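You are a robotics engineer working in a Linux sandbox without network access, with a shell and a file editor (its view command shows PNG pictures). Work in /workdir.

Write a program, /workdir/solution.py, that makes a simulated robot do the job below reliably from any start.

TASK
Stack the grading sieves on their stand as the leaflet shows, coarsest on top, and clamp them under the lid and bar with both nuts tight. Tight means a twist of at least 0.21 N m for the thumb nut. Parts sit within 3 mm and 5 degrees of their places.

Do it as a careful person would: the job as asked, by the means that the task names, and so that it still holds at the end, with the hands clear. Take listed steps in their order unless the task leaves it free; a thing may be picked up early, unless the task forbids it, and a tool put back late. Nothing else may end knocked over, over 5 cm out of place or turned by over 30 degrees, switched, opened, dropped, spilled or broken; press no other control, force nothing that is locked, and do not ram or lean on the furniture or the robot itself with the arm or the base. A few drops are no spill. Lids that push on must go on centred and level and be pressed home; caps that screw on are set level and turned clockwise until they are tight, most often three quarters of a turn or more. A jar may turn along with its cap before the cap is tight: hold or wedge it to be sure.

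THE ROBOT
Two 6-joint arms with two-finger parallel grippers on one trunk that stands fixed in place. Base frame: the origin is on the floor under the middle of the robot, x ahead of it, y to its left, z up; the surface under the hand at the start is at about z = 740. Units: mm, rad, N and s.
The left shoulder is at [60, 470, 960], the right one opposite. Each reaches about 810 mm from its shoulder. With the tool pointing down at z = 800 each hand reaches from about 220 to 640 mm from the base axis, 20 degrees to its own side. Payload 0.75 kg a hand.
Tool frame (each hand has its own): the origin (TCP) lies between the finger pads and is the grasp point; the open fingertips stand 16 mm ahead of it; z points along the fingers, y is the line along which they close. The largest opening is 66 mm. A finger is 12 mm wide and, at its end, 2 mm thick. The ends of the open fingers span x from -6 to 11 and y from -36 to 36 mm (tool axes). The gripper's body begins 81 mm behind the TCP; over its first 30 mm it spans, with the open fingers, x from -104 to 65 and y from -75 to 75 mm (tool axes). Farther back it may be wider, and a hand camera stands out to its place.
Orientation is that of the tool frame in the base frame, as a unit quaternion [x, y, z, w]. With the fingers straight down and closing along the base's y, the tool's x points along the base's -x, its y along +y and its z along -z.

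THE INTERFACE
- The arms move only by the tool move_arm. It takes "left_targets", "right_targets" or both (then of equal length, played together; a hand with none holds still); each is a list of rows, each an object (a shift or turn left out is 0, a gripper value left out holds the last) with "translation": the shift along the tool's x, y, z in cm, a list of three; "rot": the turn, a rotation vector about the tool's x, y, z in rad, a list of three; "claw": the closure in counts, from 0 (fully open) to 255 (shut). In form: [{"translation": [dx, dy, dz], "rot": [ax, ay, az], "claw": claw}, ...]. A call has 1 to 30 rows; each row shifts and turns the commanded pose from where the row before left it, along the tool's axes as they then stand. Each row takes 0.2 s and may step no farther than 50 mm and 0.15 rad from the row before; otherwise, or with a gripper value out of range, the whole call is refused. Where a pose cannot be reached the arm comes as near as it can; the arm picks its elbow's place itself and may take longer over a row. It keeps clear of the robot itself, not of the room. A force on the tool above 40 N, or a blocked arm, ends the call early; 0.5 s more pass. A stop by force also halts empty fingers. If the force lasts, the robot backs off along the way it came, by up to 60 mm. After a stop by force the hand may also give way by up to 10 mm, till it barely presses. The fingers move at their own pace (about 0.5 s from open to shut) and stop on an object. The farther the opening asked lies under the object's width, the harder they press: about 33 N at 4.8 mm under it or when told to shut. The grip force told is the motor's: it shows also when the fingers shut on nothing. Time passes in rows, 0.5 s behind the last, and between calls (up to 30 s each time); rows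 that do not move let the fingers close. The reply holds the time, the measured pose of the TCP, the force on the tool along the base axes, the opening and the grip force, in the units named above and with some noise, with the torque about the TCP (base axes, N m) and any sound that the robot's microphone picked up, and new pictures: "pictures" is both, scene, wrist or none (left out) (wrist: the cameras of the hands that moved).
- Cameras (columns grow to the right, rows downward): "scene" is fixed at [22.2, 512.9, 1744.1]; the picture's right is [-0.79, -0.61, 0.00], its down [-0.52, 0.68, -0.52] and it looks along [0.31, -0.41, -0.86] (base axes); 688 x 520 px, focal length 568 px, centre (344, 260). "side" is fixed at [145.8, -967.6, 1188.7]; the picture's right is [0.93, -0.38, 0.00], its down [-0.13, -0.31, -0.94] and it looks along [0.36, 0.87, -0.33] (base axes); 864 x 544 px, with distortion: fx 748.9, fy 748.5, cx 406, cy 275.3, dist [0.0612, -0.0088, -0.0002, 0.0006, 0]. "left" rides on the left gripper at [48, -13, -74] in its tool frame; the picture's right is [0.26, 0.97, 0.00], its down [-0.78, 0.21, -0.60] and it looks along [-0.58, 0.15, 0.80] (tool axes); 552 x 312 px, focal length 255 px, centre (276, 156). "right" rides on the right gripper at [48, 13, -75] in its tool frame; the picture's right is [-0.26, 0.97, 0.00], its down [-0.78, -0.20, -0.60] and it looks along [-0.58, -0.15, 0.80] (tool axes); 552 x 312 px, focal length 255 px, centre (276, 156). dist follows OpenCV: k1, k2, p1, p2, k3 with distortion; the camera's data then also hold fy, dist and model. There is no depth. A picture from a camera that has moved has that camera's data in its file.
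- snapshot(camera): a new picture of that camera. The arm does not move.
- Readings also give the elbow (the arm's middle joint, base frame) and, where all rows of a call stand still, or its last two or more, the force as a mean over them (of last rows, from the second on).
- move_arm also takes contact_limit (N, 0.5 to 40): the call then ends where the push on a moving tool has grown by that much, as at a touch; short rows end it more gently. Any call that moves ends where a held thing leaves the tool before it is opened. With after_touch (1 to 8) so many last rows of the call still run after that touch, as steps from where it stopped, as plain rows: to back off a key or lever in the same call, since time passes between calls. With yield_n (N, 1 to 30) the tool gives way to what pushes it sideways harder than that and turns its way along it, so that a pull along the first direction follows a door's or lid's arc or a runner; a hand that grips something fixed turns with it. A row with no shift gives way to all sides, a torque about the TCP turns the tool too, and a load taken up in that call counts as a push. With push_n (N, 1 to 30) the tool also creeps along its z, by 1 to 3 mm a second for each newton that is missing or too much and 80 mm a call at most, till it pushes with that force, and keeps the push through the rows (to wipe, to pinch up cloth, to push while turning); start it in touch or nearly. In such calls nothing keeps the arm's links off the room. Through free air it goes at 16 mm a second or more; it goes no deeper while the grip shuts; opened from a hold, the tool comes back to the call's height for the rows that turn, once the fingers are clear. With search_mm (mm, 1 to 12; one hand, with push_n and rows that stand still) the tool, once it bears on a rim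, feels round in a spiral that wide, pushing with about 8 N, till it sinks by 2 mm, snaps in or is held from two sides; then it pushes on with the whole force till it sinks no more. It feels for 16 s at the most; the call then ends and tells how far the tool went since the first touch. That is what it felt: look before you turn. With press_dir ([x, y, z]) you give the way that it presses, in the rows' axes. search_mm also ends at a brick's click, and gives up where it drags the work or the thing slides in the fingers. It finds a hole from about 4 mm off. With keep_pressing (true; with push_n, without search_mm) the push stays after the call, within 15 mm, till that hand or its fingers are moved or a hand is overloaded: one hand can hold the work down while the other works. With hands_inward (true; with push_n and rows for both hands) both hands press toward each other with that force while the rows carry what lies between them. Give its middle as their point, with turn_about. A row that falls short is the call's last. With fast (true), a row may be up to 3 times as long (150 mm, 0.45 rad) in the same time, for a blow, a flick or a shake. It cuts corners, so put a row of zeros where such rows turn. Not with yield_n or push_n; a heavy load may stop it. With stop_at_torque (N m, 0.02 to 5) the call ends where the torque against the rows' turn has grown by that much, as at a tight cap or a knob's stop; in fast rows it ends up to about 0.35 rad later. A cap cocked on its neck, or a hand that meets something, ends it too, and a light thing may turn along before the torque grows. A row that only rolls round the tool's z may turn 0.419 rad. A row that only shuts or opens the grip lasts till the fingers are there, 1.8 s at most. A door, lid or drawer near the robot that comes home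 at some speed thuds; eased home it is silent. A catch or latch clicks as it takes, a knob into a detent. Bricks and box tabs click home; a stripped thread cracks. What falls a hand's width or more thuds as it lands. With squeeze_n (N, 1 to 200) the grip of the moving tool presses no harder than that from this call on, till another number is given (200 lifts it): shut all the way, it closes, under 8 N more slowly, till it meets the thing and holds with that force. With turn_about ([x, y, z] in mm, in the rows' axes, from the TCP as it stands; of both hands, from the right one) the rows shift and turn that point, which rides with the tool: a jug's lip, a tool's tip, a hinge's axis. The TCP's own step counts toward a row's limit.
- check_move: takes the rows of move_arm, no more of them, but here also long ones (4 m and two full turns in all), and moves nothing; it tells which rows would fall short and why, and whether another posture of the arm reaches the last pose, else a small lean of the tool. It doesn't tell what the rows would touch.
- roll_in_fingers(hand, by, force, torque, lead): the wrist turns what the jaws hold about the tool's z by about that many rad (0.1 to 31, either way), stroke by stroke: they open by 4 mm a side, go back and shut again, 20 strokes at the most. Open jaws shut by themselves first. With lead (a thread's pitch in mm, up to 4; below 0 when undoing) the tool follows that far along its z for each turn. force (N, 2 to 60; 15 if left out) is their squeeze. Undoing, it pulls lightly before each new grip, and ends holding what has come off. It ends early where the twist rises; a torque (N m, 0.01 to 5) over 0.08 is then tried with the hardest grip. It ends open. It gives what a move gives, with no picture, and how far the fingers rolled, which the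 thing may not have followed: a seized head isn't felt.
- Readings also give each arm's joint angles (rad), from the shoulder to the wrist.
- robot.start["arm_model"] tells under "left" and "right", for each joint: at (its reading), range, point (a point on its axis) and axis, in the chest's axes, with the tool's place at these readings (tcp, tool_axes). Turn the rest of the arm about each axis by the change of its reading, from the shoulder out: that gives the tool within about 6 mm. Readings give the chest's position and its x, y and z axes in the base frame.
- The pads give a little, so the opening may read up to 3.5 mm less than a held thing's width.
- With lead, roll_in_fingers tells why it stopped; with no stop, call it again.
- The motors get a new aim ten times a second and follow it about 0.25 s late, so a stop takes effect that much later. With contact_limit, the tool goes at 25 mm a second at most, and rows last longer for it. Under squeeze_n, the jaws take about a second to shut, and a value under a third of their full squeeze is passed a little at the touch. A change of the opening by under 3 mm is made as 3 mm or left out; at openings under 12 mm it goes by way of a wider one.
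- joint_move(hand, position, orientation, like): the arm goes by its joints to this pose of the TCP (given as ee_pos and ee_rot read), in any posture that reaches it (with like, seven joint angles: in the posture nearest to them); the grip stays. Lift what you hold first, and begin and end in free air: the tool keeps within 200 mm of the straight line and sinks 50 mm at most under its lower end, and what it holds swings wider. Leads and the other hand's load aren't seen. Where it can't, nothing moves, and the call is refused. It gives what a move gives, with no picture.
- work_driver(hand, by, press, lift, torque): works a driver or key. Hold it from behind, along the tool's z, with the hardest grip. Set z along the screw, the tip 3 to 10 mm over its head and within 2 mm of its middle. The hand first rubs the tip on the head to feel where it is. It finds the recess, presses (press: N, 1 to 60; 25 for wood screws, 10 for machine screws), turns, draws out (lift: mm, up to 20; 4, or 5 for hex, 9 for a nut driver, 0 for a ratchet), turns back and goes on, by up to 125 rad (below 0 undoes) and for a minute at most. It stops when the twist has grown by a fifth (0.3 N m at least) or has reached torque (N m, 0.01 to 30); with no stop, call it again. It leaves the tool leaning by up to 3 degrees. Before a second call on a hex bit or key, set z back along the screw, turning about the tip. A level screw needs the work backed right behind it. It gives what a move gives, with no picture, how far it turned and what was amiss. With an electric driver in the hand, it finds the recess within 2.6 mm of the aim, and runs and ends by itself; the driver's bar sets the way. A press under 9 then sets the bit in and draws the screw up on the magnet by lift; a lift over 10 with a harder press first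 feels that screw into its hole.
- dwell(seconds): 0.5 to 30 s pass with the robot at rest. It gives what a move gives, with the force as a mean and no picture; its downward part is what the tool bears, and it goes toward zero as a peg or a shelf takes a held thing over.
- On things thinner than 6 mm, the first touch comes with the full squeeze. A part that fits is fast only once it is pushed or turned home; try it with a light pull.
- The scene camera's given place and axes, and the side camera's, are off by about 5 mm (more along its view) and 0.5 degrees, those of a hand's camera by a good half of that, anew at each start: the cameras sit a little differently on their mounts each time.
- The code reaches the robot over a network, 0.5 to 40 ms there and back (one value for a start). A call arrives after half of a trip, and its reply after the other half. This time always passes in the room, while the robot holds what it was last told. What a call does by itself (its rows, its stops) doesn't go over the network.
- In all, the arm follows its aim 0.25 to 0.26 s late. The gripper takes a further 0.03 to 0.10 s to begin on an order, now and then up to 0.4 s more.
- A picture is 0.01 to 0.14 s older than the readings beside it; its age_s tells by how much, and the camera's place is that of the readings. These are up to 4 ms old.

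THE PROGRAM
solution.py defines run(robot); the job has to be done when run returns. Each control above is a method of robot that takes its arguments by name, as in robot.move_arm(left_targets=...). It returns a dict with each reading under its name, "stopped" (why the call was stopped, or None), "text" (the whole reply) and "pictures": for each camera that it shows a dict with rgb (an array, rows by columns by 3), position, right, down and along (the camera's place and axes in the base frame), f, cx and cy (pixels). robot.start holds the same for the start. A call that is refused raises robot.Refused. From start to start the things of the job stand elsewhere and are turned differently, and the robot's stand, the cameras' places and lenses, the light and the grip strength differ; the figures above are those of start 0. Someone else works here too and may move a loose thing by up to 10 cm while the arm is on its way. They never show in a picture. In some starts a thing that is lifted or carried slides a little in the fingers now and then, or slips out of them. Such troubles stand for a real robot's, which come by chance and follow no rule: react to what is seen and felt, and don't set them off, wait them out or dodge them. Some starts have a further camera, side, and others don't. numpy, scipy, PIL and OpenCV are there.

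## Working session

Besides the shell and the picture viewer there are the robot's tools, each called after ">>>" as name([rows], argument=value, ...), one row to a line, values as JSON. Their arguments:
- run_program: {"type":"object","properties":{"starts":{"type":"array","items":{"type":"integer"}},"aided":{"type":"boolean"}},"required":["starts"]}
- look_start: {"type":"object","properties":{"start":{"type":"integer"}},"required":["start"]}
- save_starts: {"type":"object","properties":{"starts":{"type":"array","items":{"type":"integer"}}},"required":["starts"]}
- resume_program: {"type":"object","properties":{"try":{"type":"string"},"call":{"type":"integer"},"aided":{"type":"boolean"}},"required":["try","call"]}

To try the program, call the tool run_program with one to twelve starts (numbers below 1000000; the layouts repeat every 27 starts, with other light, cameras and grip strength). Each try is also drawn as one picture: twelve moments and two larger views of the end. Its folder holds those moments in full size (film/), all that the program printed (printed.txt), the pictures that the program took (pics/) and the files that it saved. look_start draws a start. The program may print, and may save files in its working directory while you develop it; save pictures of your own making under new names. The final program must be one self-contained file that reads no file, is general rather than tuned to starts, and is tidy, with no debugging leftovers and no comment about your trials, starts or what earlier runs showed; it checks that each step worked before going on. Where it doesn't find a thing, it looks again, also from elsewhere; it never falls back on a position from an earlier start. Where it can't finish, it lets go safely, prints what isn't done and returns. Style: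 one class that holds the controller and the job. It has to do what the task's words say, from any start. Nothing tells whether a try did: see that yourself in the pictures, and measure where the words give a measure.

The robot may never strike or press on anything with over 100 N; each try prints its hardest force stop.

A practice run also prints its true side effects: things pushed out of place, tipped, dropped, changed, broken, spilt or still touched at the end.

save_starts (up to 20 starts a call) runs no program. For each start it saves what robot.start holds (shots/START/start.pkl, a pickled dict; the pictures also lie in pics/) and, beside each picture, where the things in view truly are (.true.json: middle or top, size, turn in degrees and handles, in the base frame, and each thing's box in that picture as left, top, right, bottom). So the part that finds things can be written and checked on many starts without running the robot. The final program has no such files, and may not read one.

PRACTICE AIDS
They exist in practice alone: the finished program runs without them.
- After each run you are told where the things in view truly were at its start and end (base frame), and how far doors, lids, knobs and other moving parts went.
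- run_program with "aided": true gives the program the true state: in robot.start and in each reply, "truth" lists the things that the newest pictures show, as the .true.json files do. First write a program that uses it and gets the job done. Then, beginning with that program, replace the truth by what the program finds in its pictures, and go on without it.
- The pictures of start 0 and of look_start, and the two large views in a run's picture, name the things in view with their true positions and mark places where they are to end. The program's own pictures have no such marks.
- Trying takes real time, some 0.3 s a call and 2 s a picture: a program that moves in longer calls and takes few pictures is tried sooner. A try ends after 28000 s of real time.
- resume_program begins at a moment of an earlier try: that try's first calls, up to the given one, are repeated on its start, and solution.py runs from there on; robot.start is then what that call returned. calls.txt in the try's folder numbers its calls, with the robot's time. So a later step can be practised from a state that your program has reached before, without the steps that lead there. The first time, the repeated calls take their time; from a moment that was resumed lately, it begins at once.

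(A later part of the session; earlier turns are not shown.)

```bash
cd /workdir; cat src/d_vision.py
```

```text
    # ----- pictures -----

    def develop(self, reply, camera):
        """Turn a camera's picture into a view: balanced colours, colour labels and the fingers' mask."""
        picture = reply['pictures'][camera]
        rgb = cv2.GaussianBlur(picture['rgb'].astype(np.float32), (0, 0), 0.6)
        rgb *= self.white_balance(camera, rgb)
        view = SimpleNamespace(rgb=rgb, focal=picture['f'], arm=None,
                               centre=np.array([picture['cx'], picture['cy']]) - 0.5,
                               free=np.pad(np.ones(np.array(rgb.shape[:2]) - 6, np.uint8), 3))
        smooth = cv2.GaussianBlur(chroma(rgb), (0, 0), 0.5)
        view.label = np.uint8(np.linalg.norm(smooth[..., None, :] - np.float32(list(PAINTS.values())), axis=-1).argmin(-1))
        view.eye, view.axes = camera_pose(picture)
        for arm in self.arms:
            if arm.name == camera:
                view.arm, view.joints, view.width = arm, self.reading(arm), self.opening(arm)
                self.aim_view(view)
                self.mask_fingers(view)
        return view

    def white_balance(self, camera, rgb):
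        """The gains that give the table top its known colour, kept as a running median for each camera."""
        pixels = rgb[::3, ::3].reshape(-1, 3)
        pixels = pixels[(pixels[:, 1] > 45) & (pixels[:, 1] < 230)]
        ratios = pixels / pixels[:, 1:2]
        ratios = ratios[(ratios[:, 0] < 0.87) & (ratios[:, 2] < 0.93)]
        mode, near = TABLE_RGB, []
        for reach in (0.14, 0.1, 0.06, 0.06):
            near = ratios[np.linalg.norm(ratios - mode, axis=1) < reach]
            mode = np.median(near, 0) if len(near) else mode
        gains = self.gains.setdefault(camera, [])
        if len(near) > 300:
            gains.append(TABLE_RGB / mode)
        return np.float32(np.median(gains, 0) if gains else np.ones(3))

    def aim_view(self, view):
        """Place a hand's view by the present calibration."""
        arm = view.arm
        view.tcp, view.tool = forward(arm, view.joints + arm.error[:6])
        view.eye = view.tcp + view.tool @ (arm.mount[0] + arm.error[6:9])
        view.axes = view.tool @ from_vector(arm.error[9:]) @ arm.mount[1]

    def mask_fingers(self, view):
        covered = np.zeros_like(view.free)
        for side in (1, -1):
            corners = finger(view.width, side)
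            points = (corners[:, None] + np.linspace(0, 1, 25)[:, None, None, None] * (corners - corners[:, None]))
            pixels, depth = self.project(view, view.tcp + points.reshape(-1, 3) @ view.tool.T)
            cv2.fillConvexPoly(covered, cv2.convexHull(np.int32(pixels[depth > 8])), 1)
        dark = (view.label == LABELS.index('grey')) | (view.rgb.max(-1) < 45)
        view.free &= 1 - cv2.dilate(cv2.dilate(covered, np.ones((15, 15))) & dark | cv2.erode(covered, np.ones((15, 15))),
                                    np.ones((5, 5)))

    @staticmethod
    def project(view, points):
        seen = (points - view.eye) @ view.axes
        return seen[..., :2] / np.maximum(seen[..., 2:], 1) * view.focal + view.centre, seen[..., 2]

    def visible(self, view, points):
        pixels, depth = self.project(view, points)
        return (depth > 20) & (sample(view.free, np.clip(pixels, -5, 5000)) > 0)

    # ----- finding things in plan views -----

    def plan_view(self, views, height, paints):
        """The share of each group of paints at each cell of a level plane, and how well the cell was seen."""
        points = np.dstack([GRID_X, GRID_Y, np.full(GRID_X.shape, height)]).astype(np.float32)
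        shares, seen = np.zeros((len(paints),) + GRID_X.shape, np.float32), np.zeros(GRID_X.shape, np.float32)
        for view in views:
            pixels, depth = self.project(view, points)
            pixels = np.clip(pixels, -5, 5000).astype(np.float32)
            label = cv2.remap((view.label + 1) * view.free, pixels, None, cv2.INTER_NEAREST)
            steep = (view.eye[2] - height) / np.linalg.norm(points - view.eye, axis=-1)
            weight = np.where((label > 0) & (depth > 20) & (steep > 0.45), steep ** 6, 0)
            seen += weight
            for share, group in zip(shares, paints):
                share += weight * np.isin(label, [LABELS.index(paint) + 1 for paint in group])
        return shares / np.maximum(seen, 1e-6), seen

    def candidates(self, part, views, near=None, reach=130):
        """The likeliest poses of a part that lies on the table, best first."""
        paint = part.name if part.kind == 'sieve' else 'grey'
        height = (TABLE + BOARD) / 2 + (MIDDLE[part.kind] if part.kind != 'bar' else 18)
        (own, bare), seen = self.plan_view(views, height, [[paint], ['table', 'board']])
        inside = self.room.inside if self.room else np.full(GRID_X.shape, 99)
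        seen = np.float32((seen > 0) & (inside > -3))
        if part.kind == 'sieve':
            own, bare = cv2.dilate(own, np.ones((3, 3))), 1 - own
        yaws = np.arange(0, 180, 6) * DEG if part.kind in ('stand', 'bar') else [0.0]
        scores = []
        for yaw in yaws:
            score = 1
            for image, kernel in zip((own, bare), stencil(part.kind, yaw)):
                kernel = np.float32(kernel / kernel.sum())
                score = score * cv2.filter2D(image * seen, -1, kernel) / (0.7 * cv2.filter2D(seen, -1, kernel) + 0.3)
            scores.append(score)
        best, which = np.max(scores, 0), np.argmax(scores, 0)
        best[inside < -3] = 0
        if near is not None:
            best[np.hypot(GRID_X - near[0], GRID_Y - near[1]) > reach] = 0
        if part.kind == 'nut':
            others = [footprint(other) for other in self.things() if other is not part]
            best[prism_gap(np.dstack([GRID_X, GRID_Y]), others).min(-1, initial=99) < 4] = 0
        found = []
        while len(found) < 5 and best.max() > 0.3:
            cell = np.unravel_index(best.argmax(), best.shape)
            place = np.array([GRID_X[cell], GRID_Y[cell], 0.0])
            place[2] = self.surface(place) + (BAR_LIFT if part.kind == 'bar' else 0)
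            found.append(SimpleNamespace(place=place, axes=turn(2, yaws[which[cell]]), score=float(best[cell])))
            best[np.hypot(GRID_X - place[0], GRID_Y - place[1]) < (25 if part.kind == 'nut' else 70)] = 0
        return found

    # ----- fitting outlines -----

    def edges(self, view, part, place, axes, window):
        """Edges across the part's outline within so many pixels: how good, how far off, and how a move shifts them."""
        steps = np.arange(-window - 2, window + 2.1, 0.5)
        scores, misses, rows, total = [], [], [], 0
        for test, outline in outlines(part, axes.T @ (view.eye - place)):
            total += len(outline)
            outline = outline @ axes.T
            outline = outline[self.visible(view, place + outline[:, 0])] if len(outline) else outline
            if not len(outline):
                continue
            points = place + outline[:, 0]
            pixels, depth = self.project(view, points)
            along = self.project(view, points + (0.4 if part.kind in ('nut', 'tip') else 1.0) * outline[:, 1])[0] - pixels
            normals = unit(along[:, ::-1] * [1, -1])
            normals *= np.sign(((self.project(view, points + 0.1 * outline[:, 2])[0] - pixels) * normals).sum(1))[:, None]
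            across = pixels[:, None] + steps[:, None] * normals[:, None]
            rgb = np.median([sample(view.rgb, across + k * along[:, None]) for k in (-1.8, -0.9, 0, 0.9, 1.8)], 0)
            change = np.linalg.norm(rgb[:, 2:] - rgb[:, :-2], axis=2)
            before, peak, after = change[:, 2:-4], change[:, 3:-3], change[:, 4:-2]
            like = np.array([likeness(rgb, option) for option in test.split(' or ')])
            drop = (like[..., :-8] - like[..., 8:]).max(0)
            found = (peak >= before) & (peak >= after) & (drop > 0.1) & (sample(view.free, across)[:, 4:-4] > 0)
            scores.append(found * np.sqrt(peak) * np.minimum(drop, 0.8))
            misses.append(steps[4:-4] + 0.25 * (before - after) / np.minimum(before - 2 * peak + after, -1e-6))
            lever = np.column_stack([normals * view.focal, -((pixels - view.centre) * normals).sum(1)])
            lever = lever / depth[:, None] @ view.axes.T
            rows.append(np.hstack([lever, np.cross(outline[:, 0] - MIDDLE[part.kind] * axes[:, 2], lever)]))
        if sum(map(len, rows)) < 12:
            return None
        return SimpleNamespace(score=np.vstack(scores), miss=np.vstack(misses), rows=np.vstack(rows), steps=steps[4:-4], total=total)

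    @staticmethod
    def likeliest_move(edges, spread):
        """The move of a part, out of many tried, that lays most of its outline on edges."""
        random = np.random.default_rng(0)
        score = edges.score / (0.6 * edges.score.max(1, keepdims=True) + 0.6)
        moves, scatter = np.zeros((1, 6)), 1.3
        for blur in np.geomspace(max(edges.steps[-1] / 6, 1.2), 0.8, 4):
            moves = moves[random.integers(len(moves), size=1500)] + scatter * random.normal(size=(1500, 6))
            field = (score[:, None] * np.exp(-0.5 * ((edges.steps[:, None] - edges.steps) / blur) ** 2)).max(2)
            index = np.rint(2 * (edges.rows @ spread @ moves.T - edges.steps[0])).astype(int) + 1
            value = np.take_along_axis(np.pad(field, ((0, 0), (1, 1))), index.clip(0, len(edges.steps) + 1), 1).sum(0)
            moves, scatter = moves[np.argsort(0.4 * (moves ** 2).sum(1) - value)[:25]], scatter * 0.42
        return spread @ moves[0]

    def fit(self, view, part, guess, spread):
        """Fit a part's outline to a view. spread: the shifts and turns from the guess that are still likely."""
        spread, offset = np.diag(spread) if np.ndim(spread) == 1 else spread, MIDDLE[part.kind] * UP
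        prior = np.linalg.inv(spread @ spread.T)
        middle, axes, moved = guess.place + guess.axes @ offset, guess.axes, np.zeros(6)
        widest = np.clip(3 * abs(spread[:3]).max() * view.focal / np.linalg.norm(middle - view.eye), 5, 32)
        for stage, window in enumerate((widest, widest / 2 + 2, 3.0, 2.5)):
            edges = self.edges(view, part, middle - axes @ offset, axes, window)
            if edges is None or edges.score.any(1).sum() < 12:
                return None
            if stage < 2:
                step = self.likeliest_move(edges, spread / (1 + stage))
            else:
                found = edges.score.any(1)
                pick = (edges.score * np.exp(-0.5 * (edges.steps / window) ** 2))[found].argmax(1)
                miss, rows = edges.miss[found, pick], edges.rows[found]
                step, scale = np.zeros(6), window * 0.3
                for _ in range(6):
                    weight = 1 / (1 + ((miss - rows @ step) / scale) ** 2) ** 2 / scale ** 2
                    information = rows.T @ (rows * weight[:, None]) + prior
                    step = np.linalg.solve(information, rows.T @ (weight * miss) - prior @ moved)
            middle, axes, moved = middle + step[:3], from_vector(step[3:]) @ axes, moved + step
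        good = (abs(miss - rows @ step) < 1.0).sum()
        return SimpleNamespace(place=middle - axes @ offset, axes=axes, middle=middle, doubt=np.linalg.inv(information),
                               match=good / len(found), share=good / edges.total, view=view)

    # ----- calibration -----

    def remember(self, part, fit):
        """Keep where a hand's camera saw a resting part, as evidence for the calibration."""
        view = fit.view
        ray = view.axes.T @ (fit.middle - view.eye)
        doubt = view.axes.T @ fit.doubt[:3, :3] @ view.axes * 2 + np.outer(ray, ray) * 0.008 ** 2
        doubt += np.eye(3) * (0.5 ** 2 + ray @ ray * 0.002 ** 2)
        self.sightings.append(SimpleNamespace(view=SimpleNamespace(arm=view.arm, joints=view.joints), ray=ray,
                                              whiten=np.linalg.cholesky(np.linalg.inv(doubt)).T, mark=part.mark))

    def calibrate(self):
        """Find the joints' zero errors and the cameras' seats that make all the sightings agree."""
        marks = list({id(s.mark): s.mark for s in self.sightings}.values())
        column = {id(mark): 24 + 3 * k for k, mark in enumerate(marks)}
        spread = np.tile(np.r_[np.array([1.5, 1.5, 2, 3, 3, 3]) * DEG, [2.0] * 3, [0.3 * DEG] * 3], 2)
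        for softness in (30, 10, 4, 2.5, 2.5):
            size = 24 + 3 * len(marks)
            normal, right = np.zeros((size, size)), np.zeros(size)
            normal[:24, :24] = np.diag(spread ** -2)
            right[:24] = -np.concatenate([arm.error for arm in self.arms]) * spread ** -2
            for mark in marks:
                k = column[id(mark)]
                sure = np.array([100.0, 100.0, mark.doubt]) ** -2
                sure[2] /= 1 + ((mark.height - mark.point[2]) / mark.doubt / softness) ** 2
                normal[k:k + 3, k:k + 3] += np.diag(sure)
                right[k + 2] += sure[2] * (mark.height - mark.point[2])
            for sighting in self.sightings:
                view, arm, point = sighting.view, sighting.view.arm, sighting.mark.point
                self.aim_view(view)
                whiten = sighting.whiten @ view.axes.T
                miss = whiten @ (point - view.eye - view.axes @ sighting.ray)
                rows = whiten @ np.hstack([jacobian(arm, view.joints + arm.error[:6], point)[:3], view.tool,
                                           np.cross(view.tool.T, point - view.eye).T, -np.eye(3)])
                weight = 1 / (1 + miss @ miss / softness ** 2)
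                index = np.r_[12 * self.arms.index(arm) + np.arange(12), column[id(sighting.mark)] + np.arange(3)]
                normal[np.ix_(index, index)] += weight * rows.T @ rows
                right[index] += weight * rows.T @ miss
            step = np.linalg.solve(normal, right)
            for k, arm in enumerate(self.arms):
                arm.error = arm.error + step[12 * k:12 * k + 12]
            for mark in marks:
                mark.point = mark.point + step[column[id(mark)]:][:3]

    # ----- knowing where things are -----

    def sight(self, view, part, guess, spread=(5, 5, 4, 0.08, 0.08, 0.06), least=0.3):
        """A fit that is good enough to trust, with at least this share of the outline seen, or None."""
        spins = turn(2, np.array([0, 15, 30] if part.kind == 'nut' else [0]) * DEG)
        fits = [self.fit(view, part, SimpleNamespace(place=guess.place, axes=guess.axes @ spin), spread) for spin in spins]
        fit = max(filter(None, fits), key=lambda fit: fit.share, default=None)
        if fit is None or fit.match < 0.4 or fit.share < least:
            return None
        if part.kind not in ('bar', 'stand', 'studs'):
            fit.axes = swung(guess.axes, fit.axes[:, 2])
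        if part.kind in ('pan', 'lid') and least >= 0.3:
            knob, disc = (np.median(sample(view.rgb, self.project(view, fit.place + ring[:, 0] @ fit.axes.T)[0]))
                          for ring in (circle(8, KNOB_TOP - 3), circle(32, LID_TOP)))
            if (knob < 0.55 * disc) != (part.kind == 'lid'):
                return None
        return fit

    def sight_lying(self, view, part, guess, least=0.2):
        """A fit of a resting part: lying flat, unless it clearly does not."""
        place = guess.place + MIDDLE[part.kind] * (guess.axes[:, 2] - UP)
        flat, loose = SimpleNamespace(place=place, axes=swung(guess.axes, UP)), not self.on_stand(place)
        if loose:
            place[2] = self.surface(place) + (BAR_LIFT if part.kind == 'bar' else 0)
        fits = [self.sight(view, part, flat, (5, 5, 2, 0.004, 0.004, 0.1), least=least),
                self.sight(view, part, guess, (5, 5, 4, 0.15, 0.15, 0.1), least=least)]
        if part.kind == 'nut' and loose and not any(fit and fit.match > 0.72 for fit in fits):
            fits += [self.sight(view, part, pose, (4, 4, 2, 0.15, 0.15, 0.15), least=0.5) for pose in tumbles(flat)]
        fit = max(filter(None, fits), key=lambda fit: fit.share * (1.12 if fit is fits[0] else 1), default=None)
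        if fit and part.kind == 'nut':
            fit.axes = swung(guess.axes, fit.axes[:, 2])
        return fit

    def best_sight(self, views, part, guesses, spread, least):
        fits = [self.sight(view, part, guess, spread, least) for view in views for guess in guesses]
        return max(filter(None, fits), key=lambda fit: fit.share * fit.match, default=None)

    def hunt(self, views, part, reach, least=0.25):
        """The best fit of an upright part within this reach of where it was, or None."""
        steps = np.arange(-reach, reach + 1, 20)
        yaws = np.arange(-1 - reach // 40, 2 + reach // 40) * 0.17 if part.kind == 'stand' else [0]
        guesses = [SimpleNamespace(place=part.place + [x, y, 0], axes=turn(2, yaw) @ part.axes)
                   for x in steps for y in steps for yaw in yaws]
        return self.best_sight(views, part, guesses, (7, 7, 2, 0.005, 0.005, 0.06), least)

    def locate(self, part, views, near=None):
        """Search the views for a part that lies on the table; True if it was found."""
        best, most = [], 0.3 if part.kind == 'nut' else 0.0
        for guess in self.candidates(part, views, near):
            spread = (6, 6, 4, 0.1, 0.1, 0.08) if part.kind != 'stand' else (6, 6, 2, 0.01, 0.01, 0.08)
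            if part.kind == 'nut' and near is not None:
                fits = [fit for fit in (self.sight_lying(view, part, guess, 0.3) for view in views) if fit]
            else:
                fits = [fit for fit in (self.sight(view, part, guess, spread) for view in views) if fit]
            evidence = guess.score * max((fit.share * fit.match for fit in fits), default=0)
            if evidence > most:
                best, most = fits, evidence
        if best:
            self.accept(part, best, anew=True)
        return bool(best)

    def accept(self, part, fits, anew=False):
        """Take a part's pose from its surest fit, and let the hands' fits count toward the calibration."""
        fit = min(fits, key=lambda fit: np.trace(fit.doubt[:3, :3]) + (0 if fit.view.arm else 100))
        if anew or part.mark is None or apart(fit.middle, part.mark.point) > 8:
            part.mark = SimpleNamespace(point=fit.middle, height=fit.middle[2], doubt=50.0)
        part.place, part.axes = fit.place, fit.axes
        self.rest_mark(part)
        for fit in fits:
            if fit.view.arm:
                self.remember(part, fit)

    def rest_mark(self, part):
        """Tell the calibration how high a part must lie, where that is known."""
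        reach = {'nut': NUT_RADIUS, 'bar': 0, 'stand': 0}.get(part.kind, RADIUS - 3)
        low, high = self.surface(part.place, -0.3 * reach), self.surface(part.place, reach)
        rest = (low + high) / 2 + (BAR_LIFT if part.kind == 'bar' else 0)
        if abs(part.place[2] - rest) < 12 and tilt(part.axes) < 0.3:
            part.mark.height = rest + MIDDLE[part.kind]
            part.mark.doubt = 1.0 if low == high and self.room else 4.0

    def sweep(self, arm):
        """Views of the table from all over an arm's side."""
        self.take_turn(arm)
        views = []
        for pose in SURVEY:
            self.travel(arm, self.posture(arm, *pose))
            views.append(self.look(arm))
        return views

    def survey(self):
        """Calibrate the arms on the sieves, then find everything and map the room."""
        for arm in self.arms:
            self.move(arm, [self.lifted(arm, self.joints(arm), 1035), self.posture(arm, 15, 250, 1040)])
            arm.parked = True
        views = [view for arm in self.arms for view in self.sweep(arm)]
        self.understand(views, [self.overlook()])

    def understand(self, views, fixed):
        for part in self.layers[1:7]:
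            fits = [self.sight(view, part, guess, (8, 8, 12, 0.08, 0.08, 0.01)) for view in views
                    if (view.label == LABELS.index(part.name)).sum() > 150 for guess in self.candidates(part, [view])[:1]]
            fits = [fit for fit in fits if fit]
            if fits:
                point = np.median([fit.middle for fit in fits], 0)
                part.mark = SimpleNamespace(point=point, height=BOARD - 1 + MIDDLE['sieve'], doubt=3.0)
                for fit in fits:
                    self.remember(part, fit)
        for _ in range(2):
            self.calibrate()
            self.sightings = []
            for view in views:
                self.aim_view(view)
            for part in [self.stand] + self.parts:
                part.place = None
            for part in [self.stand] + self.parts:
                self.locate(part, views) or self.locate(part, fixed)
            self.map_room(views + fixed)
        self.calibrate()
        for part in self.things():
            part.place = part.mark.point - MIDDLE[part.kind] * part.axes[:, 2]
```

```bash
cd /workdir; ls runs | tail -30; cat t72.py; grep -n "nut" runs/034_start194/trace.txt | head -80 | cut -c1-220
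```

```text
032_start169
032_start171
032_start173
032_start174
032_start176
032_start180
033_start190
033_start192
033_start194
033_start197
033_start199
033_start201
033_start203
033_start206
033_start208
033_start210
033_start212
033_start215
034_start194
034_start201
034_start216
034_start218
034_start220
034_start221
034_start222
034_start223
034_start225
034_start226
034_start229
034_start231
"nut probes: true offset from the stud (along the tool's x, y) at each probe, and what followed"
import sys,re,glob,os,numpy as np,rec
from scipy.spatial.transform import Rotation as Ro
import pickle
OUT=[]
for d in sorted(glob.glob('runs/03[0124]_*')):
    run=os.path.basename(d); lines=open(d+'/trace.txt').read().split('\n'); L=rec.read(run); on=False
    for k,l in enumerate(lines):
        if re.search(r'slip_on \w+ nut',l):
            on=True; ev=[]; n0=int(l.split()[0]); arm=re.findall(r'plan\((\w+)',[x for x in lines[:k] if 'plan(' in x][-1])[0]
            tip=[x for x in lines[:k] if 'best_sight stud ' in x][-1]
        elif on and 'misfit' in l:
            n=int(l.split()[0]); T=[t for r in L[:n+1] if isinstance(r[2],dict) for t in r[2].get('truth',[])]; r=L[n][2]
            tcp=np.array(r[arm+'_ee_pos']); tool=Ro.from_quat(r[arm+'_ee_rot']).as_matrix()
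            nuts=[t for t in r.get('truth',[]) if t['name']=='thumb nut']
            if not nuts: continue
            b=min(nuts,key=lambda t:np.linalg.norm(t['centre']-tcp)); s=[t for t in T if t['name']=='sieve stand'][-1]
            y=np.radians(s['yaw']); e=min((np.array(b['centre'])-s['centre']-j*72*np.array([np.cos(y),np.sin(y),0]) for j in(1,-1)),key=np.linalg.norm)*[1,1,0]
            held=[x for x in lines[:k] if ' held ' in x][-1]; hz=np.array(re.search(r'\[(.*?)\]',held)[1].split(),float)
            ev.append((float(e@tool[:,0]),float(e@tool[:,1]),b.get('tilt',0),b['centre'][2],hz[0],hz[2]))
        elif on and ' feel ' in l: ev.append('F')
        elif on and ('let_go' in l or '!!' in l):
            on=False; OUT.append((run,n0,arm,ev,'NONE' in tip))
            if 'F' in ev or len(ev)>2: print(run,n0,arm,'notip' if 'NONE' in tip else '',*[x if x=='F' else '(%.1f %.1f t%d z%d h%.0f/%.0f)'%x for x in ev],'!!' if '!!' in l else '',flush=True)
    del L
pickle.dump(OUT,open('v/probes.pkl','wb'))
E=np.array([o[3][0] for o in OUT if o[3] and o[3][0]!='F']); print(len(OUT),E.mean(0).round(2),E.std(0).round(2))
58:  87  180.8   shift second nut right 50
59:  87  180.8    take second nut plan(left lean 0 strain 1.2)
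63:  92  194.5     sight second nut [329.6 205.6 742.8] d[-1.2  0.6  2.8] t0.0 y0.0 m0.91 s0.91 err[2.6 2.6 2.8] T0/-146.0
64:  92  194.5     sight second nut [328.9 205.4 743.5] d[-1.6  1.   3.5] t3.4 y-0.1 m0.90 s0.90 err[2.4 2.5 3.5] T0/-146.0
65:  94  197.1     sight second nut [328.8 205.4 741.8] d[-0.9 -0.2  1.8] t0.0 y-0.0 m0.75 s0.75 err[1.8 2.4 1.8] T0/-146.0
66:  94  197.1     sight second nut [328.1 205.5 742.4] d[-1.5 -0.1 -0.5] t3.1 y0.0 m0.76 s0.76 err[1.5 2.3 2.4] T0/-146.0
67:  94  197.1     grasp second nut plan(left lean 0 strain 1.2) 45
71: 101  205.1       sight second nut [329.  205.4 786.8] d[-0.5  0.4 -0.5] t2.3 y0.4 m0.79 s0.55 err[2.3 1.2 0.8] T2/-146.0
75: 103  210.4      sight second nut [340.5   3.9 788.6] d[ 0.   0.1 -0.1] t0.2 y0.0 m0.69 s0.49 err[ 0.5  1.8 -0.4] T3/-147.0
76: 103  210.4      sight second nut [340.6   4.1 788.6] d[ 0.1  0.3 -0.1] t1.1 y0.0 m0.80 s0.56 err[ 0.6  1.9 -0.4] T3/-147.0
82: 108  217.1     sight second nut [340.2   4.4 740.3] d[ 0.8 -0.5  0.3] t0.0 y-0.1 m0.73 s0.73 err[2.2 2.4 0.3] T0/-147.0
83: 108  217.1     sight second nut [339.6   4.2 740.7] d[ 0.2 -0.7  0.6] t2.8 y-0.1 m0.75 s0.75 err[1.9 2.3 0.7] T0/-147.0
85: 108  217.1   shift second nut right inf
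86: 108  217.1    take second nut plan(right lean 0 strain 0.4)
90: 113  236.1     sight second nut [342.    6.1 744.1] d[1.8 1.7 4.1] t0.0 y-0.1 m0.94 s0.94 err[4.  4.1 4.1] T0/-147.0
91: 113  236.1     sight second nut [341.4   6.5 744.3] d[1.2 2.1 4. ] t3.8 y-0.1 m1.00 s1.00 err[3.9 4.2 4.3] T0/-147.0
92: 115  238.6     sight second nut [342.2   6.  742.1] d[ 0.2 -0.1  2.1] t0.1 y-0.1 m0.92 s0.92 err[4.2 4.  2.1] T0/-147.0
93: 115  238.6     sight second nut [341.6   6.6 742.6] d[-0.4  0.5 -1.5] t3.4 y-0.1 m0.92 s0.92 err[3.9 4.2 2.6] T0/-147.0
94: 115  238.6     grasp second nut plan(right lean 0 strain 0.4) 45
98: 122  246.1       sight second nut [341.6   6.6 784.7] d[-0.8  0.7 -0.9] t2.5 y-0.1 m0.81 s0.57 err[2.9 3.4 1.7] T0/-147.0
102: 124  252.8      sight second nut [ 563.8 -404.6  796.5] d[0.  0.  0.1] t0.3 y-14.7 m0.84 s0.59 err[5.8 5.4 1.5] T2/-162.0
103: 124  252.8      sight second nut [ 564.  -404.8  796.3] d[ 0.2 -0.2 -0.1] t1.0 y-14.7 m0.95 s0.66 err[5.9 5.3 1.3] T2/-162.0
109: 129  260.4     sight second nut [ 566.6 -404.   749.7] d[0.1 0.3 1.7] t0.1 y-14.9 m0.93 s0.93 err[5.6 4.9 1.7] T0/-162.0
110: 129  260.4     sight second nut [ 566.3 -403.6  750. ] d[-0.3  0.8 -0.1] t2.5 y-14.8 m0.94 s0.94 err[5.4 5.1 2. ] T0/-162.0
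613: 539  940.1  mount second nut
614: 539  940.1   see_support second nut plan(right lean 10 strain 0.6)
620: 544  948.5    see_tip second nut
622: 544  948.5   take second nut plan(right lean 10 strain 0.6)
625: 547  954.9    sight second nut [ 566.  -404.6  750. ] d[-0.6 -0.5  2. ] t0.0 y-14.9 m0.92 s0.92 err[5.  4.4 2. ] T0/-162.0
626: 547  954.9    sight second nut [ 565.2 -404.4  750.8] d[-1.4 -0.3  1. ] t3.0 y-14.9 m0.90 s0.90 err[4.6 4.6 2.7] T0/-162.0
627: 549  957.2    sight second nut [ 567.  -404.   750.2] d[0.9 0.6 2.2] t0.1 y-14.9 m0.95 s0.95 err[6.  5.  2.2] T0/-162.0
628: 549  957.2    sight second nut [ 566.3 -403.5  750.9] d[0.2 1.1 0.9] t2.3 y-14.9 m0.93 s0.93 err[5.5 5.3 2.8] T0/-162.0
629: 549  957.2    grasp second nut plan(right lean 10 strain 0.6) 45
633: 555  964.2      sight second nut [ 566.3 -402.6  791.7] d[-0.5  0.7 -1.2] t1.3 y-14.9 m0.89 s0.65 err[5.5 4.3 0.7] T0/-163.0
635: 555  964.2   bring second nut
637: 557  969.1     sight second nut [ 337.  -110.1  992.9] d[-0.2 -0.  -0.1] t0.1 y72.6 m0.63 s0.44 err[4.  1.9 0.9] T1/-76.0
638: 557  969.1     sight second nut [ 337.1 -110.2  992.8] d[-0.  -0.1 -0.1] t0.4 y72.6 m0.75 s0.53 err[4.1 1.8 0.8] T1/-76.0
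641: 559  972.6   slip_on second nut
642: 560  973.3     sight second nut [387.9 -43.  974.4] d[-0.1 -0.  -0. ] t0.4 y72.6 m0.69 s0.47 err[3.9 2.  1.4] T1/-76.0
643: 560  973.3     sight second nut [388.  -42.9 974.3] d[ 0.   0.  -0.1] t0.2 y72.6 m0.86 s0.57 err[4.  2.1 1.3] T1/-76.0
646: 568  980.5     sight second nut [388.7 -44.  960.9] d[-0.  -0.   0.1] t0.1 y72.9 m0.69 s0.47 err[3.7 2.  0.9] T1/-76.0
647: 568  980.5     sight second nut [388.6 -44.2 961.1] d[-0.1 -0.2  0.2] t0.4 y72.9 m0.85 s0.57 err[3.6 1.8 1.1] T1/-76.0
649: 568  980.5    misfit second nut -8.6 [0.1 0.  0. ] [-0.3  0.1 -8.6]
650: 570  983.2     sight second nut [389.3 -44.4 959.1] d[-0.1  0.  -0.1] t0.2 y72.5 m0.68 s0.45 err[4.3 0.6 1.1] T0/-76.0
651: 570  983.2     sight second nut [389.4 -44.6 959.2] d[-0.  -0.2 -0. ] t1.1 y72.5 m0.78 s0.46 err[4.5 0.6 1.2] T0/-76.0
653: 570  983.2    misfit second nut 0.5 [ 0. -0.  0.] [ 0.5 -0.   0.4]
657: 573  987.7   sight second nut [389.4 -43.5 958.4] d[ 0.1  0.9 -0.8] t0.0 y72.5 m0.88 s0.88 err[4.4 1.5 0.4] T0/-76.0
658: 573  987.7   sight second nut [389.4 -43.3 958.3] d[ 0.1  1.  -0.8] t0.8 y72.5 m0.89 s0.89 err[4.5 1.6 0.3] T0/-76.0
659: 573  987.7   misfit second nut -0.3 [ 0. -0.  0.] [ 0.6  0.8 -0.4]
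660: 573  987.7   centre second nut plan(right lean 10 strain 0.6)
662: 573  987.7  tighten second nut
665: 576  994.3   sight second nut [391.8 -42.4 959.6] d[2.4 1.  0.8] t0.3 y72.5 m0.84 s0.84 err[6.8 2.5 1.6] T0/-76.0
666: 576  994.3   sight second nut [391.9 -42.4 959.8] d[2.5 1.1 1.1] t0.3 y72.5 m0.83 s0.83 err[6.9 2.6 1.8] T0/-76.0
667: 577  996.6   centre_camera right second nut
669: 579  999.6    sight second nut [389.  -42.3 958.7] d[-2.8  0.1 -0.8] t0.0 y72.5 m0.82 s0.82 err[4.  2.7 0.7] T0/-76.0
670: 579  999.6    sight second nut [389.  -42.3 958.8] d[-2.8  0.1 -0.8] t0.1 y72.5 m0.82 s0.82 err[4.  2.7 0.8] T0/-76.0
671: 581 1002.7    sight second nut [391.4 -42.2 959. ] d[2.4 0.1 0.3] t0.1 y72.5 m0.91 s0.91 err[6.4 2.7 1. ] T0/-76.0
672: 581 1002.7    sight second nut [391.4 -42.2 959.1] d[2.4 0.1 0.3] t0.1 y72.5 m0.91 s0.91 err[6.4 2.8 1.1] T0/-76.0
678: 589 1015.6    sight second nut [390.1 -42.1 958.5] d[-0.1  0.2 -0.5] t0.1 y72.5 m0.89 s0.89 err[5.1 2.9 1.5] T0/-37.0
679: 589 1015.6    sight second nut [390.1 -42.1 958.5] d[-0.1  0.2 -0.5] t0.2 y72.5 m0.89 s0.89 err[5.1 2.9 1.5] T0/-37.0
680: 590 1019.3   stroke right second nut 5.60 0.20 0.14 -> False
685: 595 1031.0    sight second nut [390.6 -42.5 957.4] d[ 0.5 -0.4 -1.1] t0.1 y72.5 m0.88 s0.88 err[5.6 2.5 1.4] T0/10.0
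686: 595 1031.0    sight second nut [390.6 -42.5 957.4] d[ 0.5 -0.4 -1.1] t0.2 y72.5 m0.88 s0.88 err[5.6 2.5 1.4] T0/10.0
687: 596 1034.6   stroke right second nut 5.60 0.20 0.14 -> False
692: 602 1045.7    sight second nut [390.  -42.2 956.1] d[-0.6  0.3 -1.3] t0.2 y72.5 m0.82 s0.82 err[5.  2.7 1.1] T0/48.0
693: 602 1045.7    sight second nut [390.  -42.4 955.9] d[-0.6  0.1 -1.5] t0.2 y72.5 m0.82 s0.82 err[5.  2.6 0.9] T0/48.0
694: 603 1049.4   stroke right second nut 5.60 0.20 0.14 -> False
699: 608 1061.0    sight second nut [390.1 -42.1 954.8] d[ 0.   0.1 -1.3] t0.2 y72.5 m0.78 s0.78 err[5.1 2.8 0.8] T0/90.0
700: 608 1061.0    sight second nut [390.1 -42.1 954.8] d[ 0.   0.1 -1.3] t0.2 y72.5 m0.80 s0.80 err[5.1 2.8 0.8] T0/90.0
701: 609 1064.6   stroke right second nut 5.60 0.20 0.14 -> False
706: 614 1076.7    sight second nut [389.7 -42.  953.8] d[-0.4  0.1 -1. ] t0.2 y72.5 m0.78 s0.78 err[4.7 2.9 0.8] T0/131.0
707: 614 1076.7    sight second nut [389.7 -42.1 953.8] d[-0.4  0.1 -1. ] t0.2 y72.5 m0.77 s0.77 err[4.7 2.9 0.8] T0/131.0
708: 615 1080.4   stroke right second nut 5.60 0.20 0.14 -> False
713: 621 1091.5    sight second nut [389.8 -42.2 952.4] d[ 0.1 -0.2 -1.4] t0.2 y72.5 m0.83 s0.83 err[4.8 2.8 1.4] T0/169.0
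714: 621 1091.5    sight second nut [389.8 -42.2 952.4] d[ 0.1 -0.1 -1.4] t0.2 y72.5 m0.82 s0.82 err[4.8 2.9 1.4] T0/169.0
715: 622 1095.1   stroke right second nut 5.60 0.20 0.14 -> False
721: 628 1105.8    sight second nut [390.1 -42.8 951.7] d[ 0.4 -0.6 -0.7] t0.3 y72.5 m0.80 s0.80 err[5.1 2.1 0.7] T0/-86.0
722: 628 1105.8    sight second nut [390.1 -42.8 951.7] d[ 0.4 -0.6 -0.7] t0.2 y72.5 m0.77 s0.77 err[5.1 2.1 0.7] T0/-86.0
723: 629 1109.0   stroke right second nut 5.60 0.20 0.14 -> True
729: 637 1117.0    sight second nut [390.5 -42.8 952.5] d[0.4 0.1 0.8] t0.5 y72.5 m0.82 s0.82 err[5.5 3.2 1.5] T0/-90.0
```

```bash
cd /workdir; cat src/c_motion.py; cat rec.py | head -120
```

```text
class SieveStacker:
    """Sees the table, moves the arms and does the job. A step that fails raises RuntimeError."""

    def __init__(self, robot):
        self.robot, self.now = robot, robot.start
        self.arms = [self.new_arm('left', -1), self.new_arm('right', 1)]
        self.stand = self.new_part('stand', 'stand')
        self.layers = [self.new_part('pan', 'pan')] + [self.new_part('sieve', name) for name in SIEVES]
        self.layers += [self.new_part('lid', 'lid'), self.new_part('bar', 'bar')]
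        self.nuts = [self.new_part('nut', name) for name in ('first nut', 'second nut')]
        self.parts = self.layers + self.nuts
        self.held = None            # the part in a hand and its pose in that tool's frame
        self.active = self.arms[0]  # the arm whose turn it is
        self.observer = None        # the arm whose camera last measured the stack
        self.room = None            # the table, the boards and what stands on them
        self.gains, self.sightings = {}, []

    def new_arm(self, name, sign):
        arm = SimpleNamespace(name=name, sign=sign, shoulder=np.array([60.0, -470.0 * sign, 960.0]),
                              error=np.zeros(12), sense=np.zeros(6), offset=None, parked=False, unsure=True)
        arm.aim, arm.sent = self.reading(arm), self.read_pose(arm)
        tcp, tool = forward(arm, arm.aim)
        eye, axes = camera_pose(self.now['pictures'][name])
        arm.mount = tool.T @ (eye - tcp), tool.T @ axes
        return arm

    @staticmethod
    def new_part(kind, name):
        return SimpleNamespace(kind=kind, name=name, place=None, axes=np.eye(3), mark=None,
                               lost=False, relays=0, seated=False, side=0, tight=False)

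    # ----- readings -----

    def reading(self, arm):
        return np.array(self.now[arm.name + '_joint angles'])[DRIVEN]

    def read_pose(self, arm):
        return np.array(self.now[arm.name + '_ee_pos']), Rotation.from_quat(self.now[arm.name + '_ee_rot']).as_matrix()

    def opening(self, arm):
        return self.now[arm.name + '_width']

    def joints(self, arm):
        """The joint angles with their zero errors taken out."""
        return self.reading(arm) + arm.error[:6]

    def pose(self, arm):
        return forward(arm, self.joints(arm))

    # ----- moving -----

    def send(self, arm, rows, **options):
        """Play rows on one arm; False if they were cut short."""
        for first in range(0, len(rows), 30):
            self.now = self.robot.move_arm(**{arm.name + '_targets': rows[first:first + 30]}, **options)
            if self.now['stopped'] or 'out of reach' in self.now['text']:
                arm.aim, arm.sent, arm.sense, arm.unsure = self.reading(arm), self.read_pose(arm), np.zeros(6), True
                if self.held and 'left the tool' in (self.now['stopped'] or ''):
                    self.lose()
                return False
        return True

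    def resume(self, arm):
        """Make the robot's commanded pose the one that the rows are reckoned from, if that is in doubt."""
        if arm.unsure:
            arm.unsure = False
            self.now = self.robot.joint_move(hand=arm.name, position=list(arm.sent[0]), like=list(np.insert(arm.aim, 2, 0)),
                                             orientation=list(Rotation.from_matrix(arm.sent[1]).as_quat()))

    def drive(self, arm, aims, step=40.0, **options):
        """Command a run of joint angles, as rows no longer than step."""
        rows = []
        for aim in aims:
            places, axes = forward(arm, np.linspace(arm.aim, aim, 13))
            shift = np.linalg.norm(np.diff(places, axis=0), axis=1).max()
            swing = np.linalg.norm(to_vector(axes[:-1].transpose(0, 2, 1) @ axes[1:]), axis=1).max()
            count = int(12 * max(shift / step, swing / 0.135)) + 1
            for place, tool in zip(*forward(arm, np.linspace(arm.aim, aim, count + 1)[1:])):
                rows.append({'translation': list(arm.sent[1].T @ (place - arm.sent[0]) / 10),
                             'rot': list(to_vector(arm.sent[1].T @ tool))})
                arm.sent = place, tool
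            arm.aim = aim
        return self.send(arm, rows, **options)

    @staticmethod
    def load(arm, joints):
        """How much each joint's sag and friction grow with the arm's reach."""
        return np.array([1, apart(links(arm, joints)[2][3], arm.shoulder) / 500, 1, 1, 1, 1])

    def move(self, arm, path, step=40.0, **options):
        """Go through true joint angles, aiming each joint ahead by its sag and friction."""
        aims, last = [], self.joints(arm)
        for joints in path:
            if joints is None:
                raise RuntimeError(f'the {arm.name} arm cannot reach that far')
            sense = np.where(abs(joints - last) > 0.003, np.sign(joints - last), arm.sense)
            if (sense != arm.sense).any():
                aims.append(last - arm.error[:6] + (sense * PLAY - SAG) * self.load(arm, last))
            aims.append(joints - arm.error[:6] + (sense * PLAY - SAG) * self.load(arm, joints))
            arm.sense, last = sense, joints
        arm.parked = False
        return self.drive(arm, aims, step, **options)

    def slide(self, arm, place, axes, step=15.0, **options):
        """Go to a pose in a straight line."""
        start, tool = self.pose(arm)
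        swing, roll = to_vector(axes @ tool.T), self.joints(arm)[3]
        shares = np.linspace(0, 1, int(np.linalg.norm(place - start) / 30) + 2)[1:]
        path = [inverse(arm, start + share * (place - start), from_vector(share * swing) @ tool, roll) for share in shares]
        return self.move(arm, path, step, **options)

    def nudge(self, arm, change, **options):
        """Turn joints by small angles, taking up the play of those that reverse."""
        sense = np.where(change != 0, np.sign(change), arm.sense)
        play = 0.7 * (sense - arm.sense) * PLAY * self.load(arm, arm.aim)
        arm.sense = sense
        return self.drive(arm, [arm.aim + change + play], 15.0, **options)

    def relax(self, arm):
        """Aim at where the arm stands, so that it neither pushes nor creeps."""
        aim, arm.sense = self.reading(arm) - SAG * self.load(arm, arm.aim), np.zeros(6)
        if arm.unsure:
            arm.aim, arm.sent = aim, forward(arm, aim)
            self.resume(arm)
        else:
            self.drive(arm, [aim])

    def settle(self, arm, place, axes, across=1.0, height=2.0, point=np.zeros(3), yaw=0.03, tries=6):
        """Bring a point of the tool to its place within these limits, moving as few of the sticky joints as will do."""
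        weights = np.array([1 / across, 1 / across, 1 / height, 50, 50, 1.4 / yaw])
        for _ in range(tries):
            tcp, tool = self.pose(arm)
            miss = np.r_[place + axes @ point - tcp - tool @ point, to_vector(axes @ tool.T)] * weights
            if np.hypot(*miss[:2]) < 1 and abs(miss[2]) < 1 and abs(miss[3:]).max() < 1.4:
                return True
            rows = jacobian(arm, self.joints(arm), tcp + tool @ point) * weights[:, None]
            choices = []
            for choice in range(1, 64):
                used = rows * (choice >> np.arange(6) & 1)
                change = np.linalg.solve(used.T @ used + np.eye(6), used.T @ miss)
                jitter = used * np.array([2, 3, 3, 3, 3, 2]) / 1000
                choices.append((((used @ change - miss) ** 2).sum() + (jitter ** 2).sum(), change))
            change = min(choices, key=lambda choice: choice[0])[1]
            if not self.nudge(arm, change * min(1, 0.06 / max(abs(change).max(), 1e-6))):
                break
        return False

    def poise(self, arm, place, axes, across, height, tries=6):
        """Settle at a pose and relax there, ready to grip; anew if the arm sinks or jumps as it relaxes."""
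        for _ in range(3):
            self.settle(arm, place, axes, across, height, tries=tries)
            settled = self.pose(arm)[0]
            self.relax(arm)
            if np.linalg.norm(self.pose(arm)[0] - settled) < 2.5:
                break

    def fine_moves(self, arm):
        """The joint changes that shift the held part by 1 mm along x, y and z; the level ones by the finer joints alone."""
        rows = jacobian(arm, self.joints(arm), self.held_pose().place)
        fine = np.linalg.pinv(rows * np.c_[[1, 1, 0.3, 30, 30, 150]] * FINE)
        return np.array([fine[:, 0] * FINE, fine[:, 1] * FINE, np.linalg.pinv(rows)[:, 2]])

    def sway(self, arm, shift):
        """Move the held part sideways by a few millimetres at most."""
        self.nudge(arm, unit(shift) * min(np.linalg.norm(shift), 4) @ self.fine_moves(arm))

    def feel(self, arm, width):
        """Press down lightly and let the robot feel round for a hole."""
        self.send(arm, [STILL] * 2, push_n=5, search_mm=width, press_dir=list(-self.pose(arm)[1][2]))
        arm.unsure = True
        self.relax(arm)

    def roll(self, arm, angle, pace, **options):
        """Turn the tool about its own axis, clockwise as seen from the wrist; False if it was stopped."""
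        count, aim = int(abs(angle) / pace) + 1, arm.aim
        arm.aim, arm.sent = aim + [0, 0, 0, 0, 0, arm.sign * angle], (arm.sent[0], arm.sent[1] @ turn(2, angle))
        if self.send(arm, [{'rot': [0, 0, angle / count]}] * count, **options):
            return True
        self.drive(arm, [np.r_[aim[:5], arm.aim[5]]])
        return False

    def set_fingers(self, arm, width):
        """Open the fingers to about this width, or shut them; gives the opening that results."""
        self.send(arm, [{'claw': int(np.clip(255 * (1 - width / 66), 0, 255))}, STILL])
        return self.opening(arm)

    def look(self, arm):
        self.send(arm, [STILL], pictures='wrist')
        return self.develop(self.now, arm.name)

    def overlook(self):
        return self.develop(self.robot.snapshot(camera='scene'), 'scene')

    @staticmethod
    def posture(arm, bearing, reach, height, yaw=0, lean=0, bank=0):
        """Joint angles for a pose told from the shoulder, its angles in degrees toward the robot's middle."""
        place = arm.shoulder * [1, 1, 0] + reach * level(arm.sign * bearing * DEG) + height * UP
        return inverse(arm, place, pointing(arm.sign * (bearing + yaw) * DEG, lean * DEG, arm.sign * bank * DEG))

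    def park(self, arm):
        if not arm.parked:
            self.travel(arm, self.posture(arm, 15, 250, 1040))
            arm.parked = arm.unsure = True

    def take_turn(self, arm):
        """Get the other arm out of this one's way."""
        for other in self.arms:
            if other is not arm:
                self.park(other)
        self.active = arm
"""development recorder: runs a copy of the job, pickles every call, traces methods, saves checkpoints"""
import pickle, shutil, importlib.util, time, traceback, glob, numpy as np, zlib, os
np.set_printoptions(suppress=True,precision=1,linewidth=220)
class Recorder:
    def __init__(s,robot,n=0):
        s.robot=robot; s.start=robot.start; s.Refused=robot.Refused; s.f=open('log.pkl','wb'); s.n=n; s.truth=[]; s.note=lambda *a:None; s.dump(('start',{},robot.start))
    def dump(s,x):
        pickle.dump(x,s.f); s.f.flush()
        if isinstance(x[2],dict) and x[2].get('truth'): s.truth=x[2]['truth']
    def __getattr__(s,name):
        def call(**kw):
            s.n+=1
            try: r=getattr(s.robot,name)(**kw)
            except s.Refused as e: s.dump((name,kw,str(e))); s.note('REFUSED',e); raise
            s.dump((name,kw,r))
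            if r.get('stopped'): s.note('STOPPED',r['stopped'])
            snd=[l for l in r.get('text','').split('\n') if 'sound' in l.lower() or 'heard' in l.lower()]
            if snd: s.note('SOUND',*snd)
            return r
        return call
def module(path):
    spec=importlib.util.spec_from_file_location('job',path); m=importlib.util.module_from_spec(spec); spec.loader.exec_module(m); return m
HALF=dict(sieve=14.5,pan=14.5,lid=12.5,bar=5,nut=8,stand=114.5,studs=114.5,tip=0)
def versus(T,part,pose):
    c=pose.place+HALF[part.kind]*pose.axes[:,2]; T=[t for t in T if t['name'].split()[-1]==part.kind.replace('studs','stand')]
    if not T: return ''
    t=min(T,key=lambda t:np.linalg.norm(t['centre']-c)); return ' err%s T%s/%s'%(c-t['centre'],t.get('tilt'),t.get('yaw'))
def short(x):
    if isinstance(x,np.ndarray): return str(x) if x.shape==(3,) else ''
    if isinstance(x,(float,np.floating)): return '%.2f'%x
    if isinstance(x,(bool,np.bool_,int,str)): return str(x)
    if hasattr(x,'lean'): return 'plan(%s lean %.0f strain %.1f)'%(x.arm.name,np.degrees(x.lean),x.strain)
    return getattr(x,'name','')
TRACE='check_lid centre best_sight see_tip hunt find_stack centre_camera survey find take let_go set_down shift see_stand pull draw_stand nest slip_on feel sway mount tighten stroke recover travel settle check_hold sight set_fingers locate see_support bring grasp set_aside misfit roll'.split()
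CHECK='survey shift pull draw_stand mount tighten bring'.split()
T0=time.time()
def instrument(m,job,R):
    out=open('trace.txt','w'); depth=[0]; quiet=[0]
    def note(*a): print('%4d %6.1f'%(R.n,job.now['t']),' '*depth[0],*a,file=out,flush=True)
    R.note=note; m.note=note
    def wrap(name,f):
        def g(self,*a,**k):
            args=' '.join(filter(None,map(short,a)))
            if name not in('sight','settle','set_fingers','travel','locate','check_hold','misfit','roll','stroke',"feel",'hunt','best_sight') and not quiet[0]: note(name,args)
            depth[0]+=1; quiet[0]+=name in('survey','locate','best_sight'); n0=R.n
            try: r=f(self,*a,**k)
            except Exception as e:
                if not getattr(e,'seen',0): note('!!',name,repr(e)); e.seen=1
                raise
            finally: depth[0]-=1; quiet[0]-=name in('survey','locate','best_sight')
            if not quiet[0]:
                if name in('sight','best_sight'):
                    if name=='best_sight': a=(r.view if r else a[0][0],a[1],a[2][len(a[2])//2])
                    note(name,a[1].name,'NONE' if r is None else '%s d%s t%.1f y%.1f m%.2f s%.2f'%(r.place,r.place-a[2].place,np.degrees(m.tilt(r.axes)),np.degrees(m.heading(r.axes[:,0])),r.match,r.share)+versus(R.truth,a[1],r))
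                    pickle.dump((R.n,a[1].name,a[1].kind,a[0].eye,a[0].axes,zlib.compress(a[0].free.tobytes()),(a[2].place,a[2].axes),r and (r.place,r.axes)),open('sights.pkl','ab'))
                elif name=='settle':
                    tcp,tool=self.pose(a[0]); pt=a[5] if len(a)>5 else np.zeros(3); note('settle',r,R.n-n0,'miss',a[1]+a[2]@pt-tcp-tool@pt,np.degrees(m.to_vector(a[2]@tool.T)),'F',np.array(self.now[a[0].name+'_ft_force']))
                elif name=='travel': note('travel',a[0].name,self.pose(a[0])[0],'miss',m.forward(*a[:2])[0]-self.pose(a[0])[0])
                elif name=='check_hold': note('held',self.held.place,np.degrees(m.to_vector(self.held.axes@np.diag([-1,1,-1.]))),'w',self.opening(self.held.arm))
                elif name=="feel": note("feel",a[1],self.held_pose().place-self.seat(self.held.part),'F',np.array(self.now[a[0].name+'_ft_force']))
                elif name=='centre_camera': note('camera',a[0].error[6:9])
                elif name=='misfit': note('misfit',a[0].name,'%.1f'%r[0],r[1],a[1].place-a[2])
                elif name=='roll' and a[1]>0: note('roll',r,'q%.2f'%self.reading(a[0])[5],'M',self.now[a[0].name+'_moment'],'w',self.opening(a[0]))
                elif name in('set_fingers','locate','stroke'): note(name,args,'->',short(r))
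            if name in CHECK:
                pickle.dump({k:v for k,v in vars(self).items() if k not in('robot','now')},open('state_%d.pkl'%R.n,'wb')); note('checkpoint',name,'real %.0f'%(time.time()-T0))
            return r
        return g
    for name in TRACE:
        if hasattr(m.SieveStacker,name): setattr(m.SieveStacker,name,wrap(name,getattr(m.SieveStacker,name)))
def run(robot,do=None,resume=None):
    shutil.copy('/workdir/job.py','job.py'); t=time.time(); c=time.process_time(); m=module('job.py'); R=Recorder(robot,resume[1] if resume else 0)
    if resume:
        job=m.SieveStacker.__new__(m.SieveStacker); job.__dict__.update(pickle.load(open(folder(resume[0])+'/state_%d.pkl'%resume[1],'rb'))); job.robot,job.now=R,R.start
    else: job=m.SieveStacker(R)
    instrument(m,job,R)
    try: do(job,m) if do else job.work()
    except Exception: print(traceback.format_exc()[-700:])
    print('real %.0f s cpu %.0f s'%(time.time()-t,time.process_time()-c))
def folder(run): return f'/workdir/runs/{run}' if os.path.isdir(f'/workdir/runs/{run}') else sorted(glob.glob(f'/workdir/runs/{run}*'))[-1]
def read(run):
    f=open(folder(run)+'/log.pkl','rb'); L=[]
    while True:
        try: L.append(pickle.load(f))
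        except EOFError: return L
```

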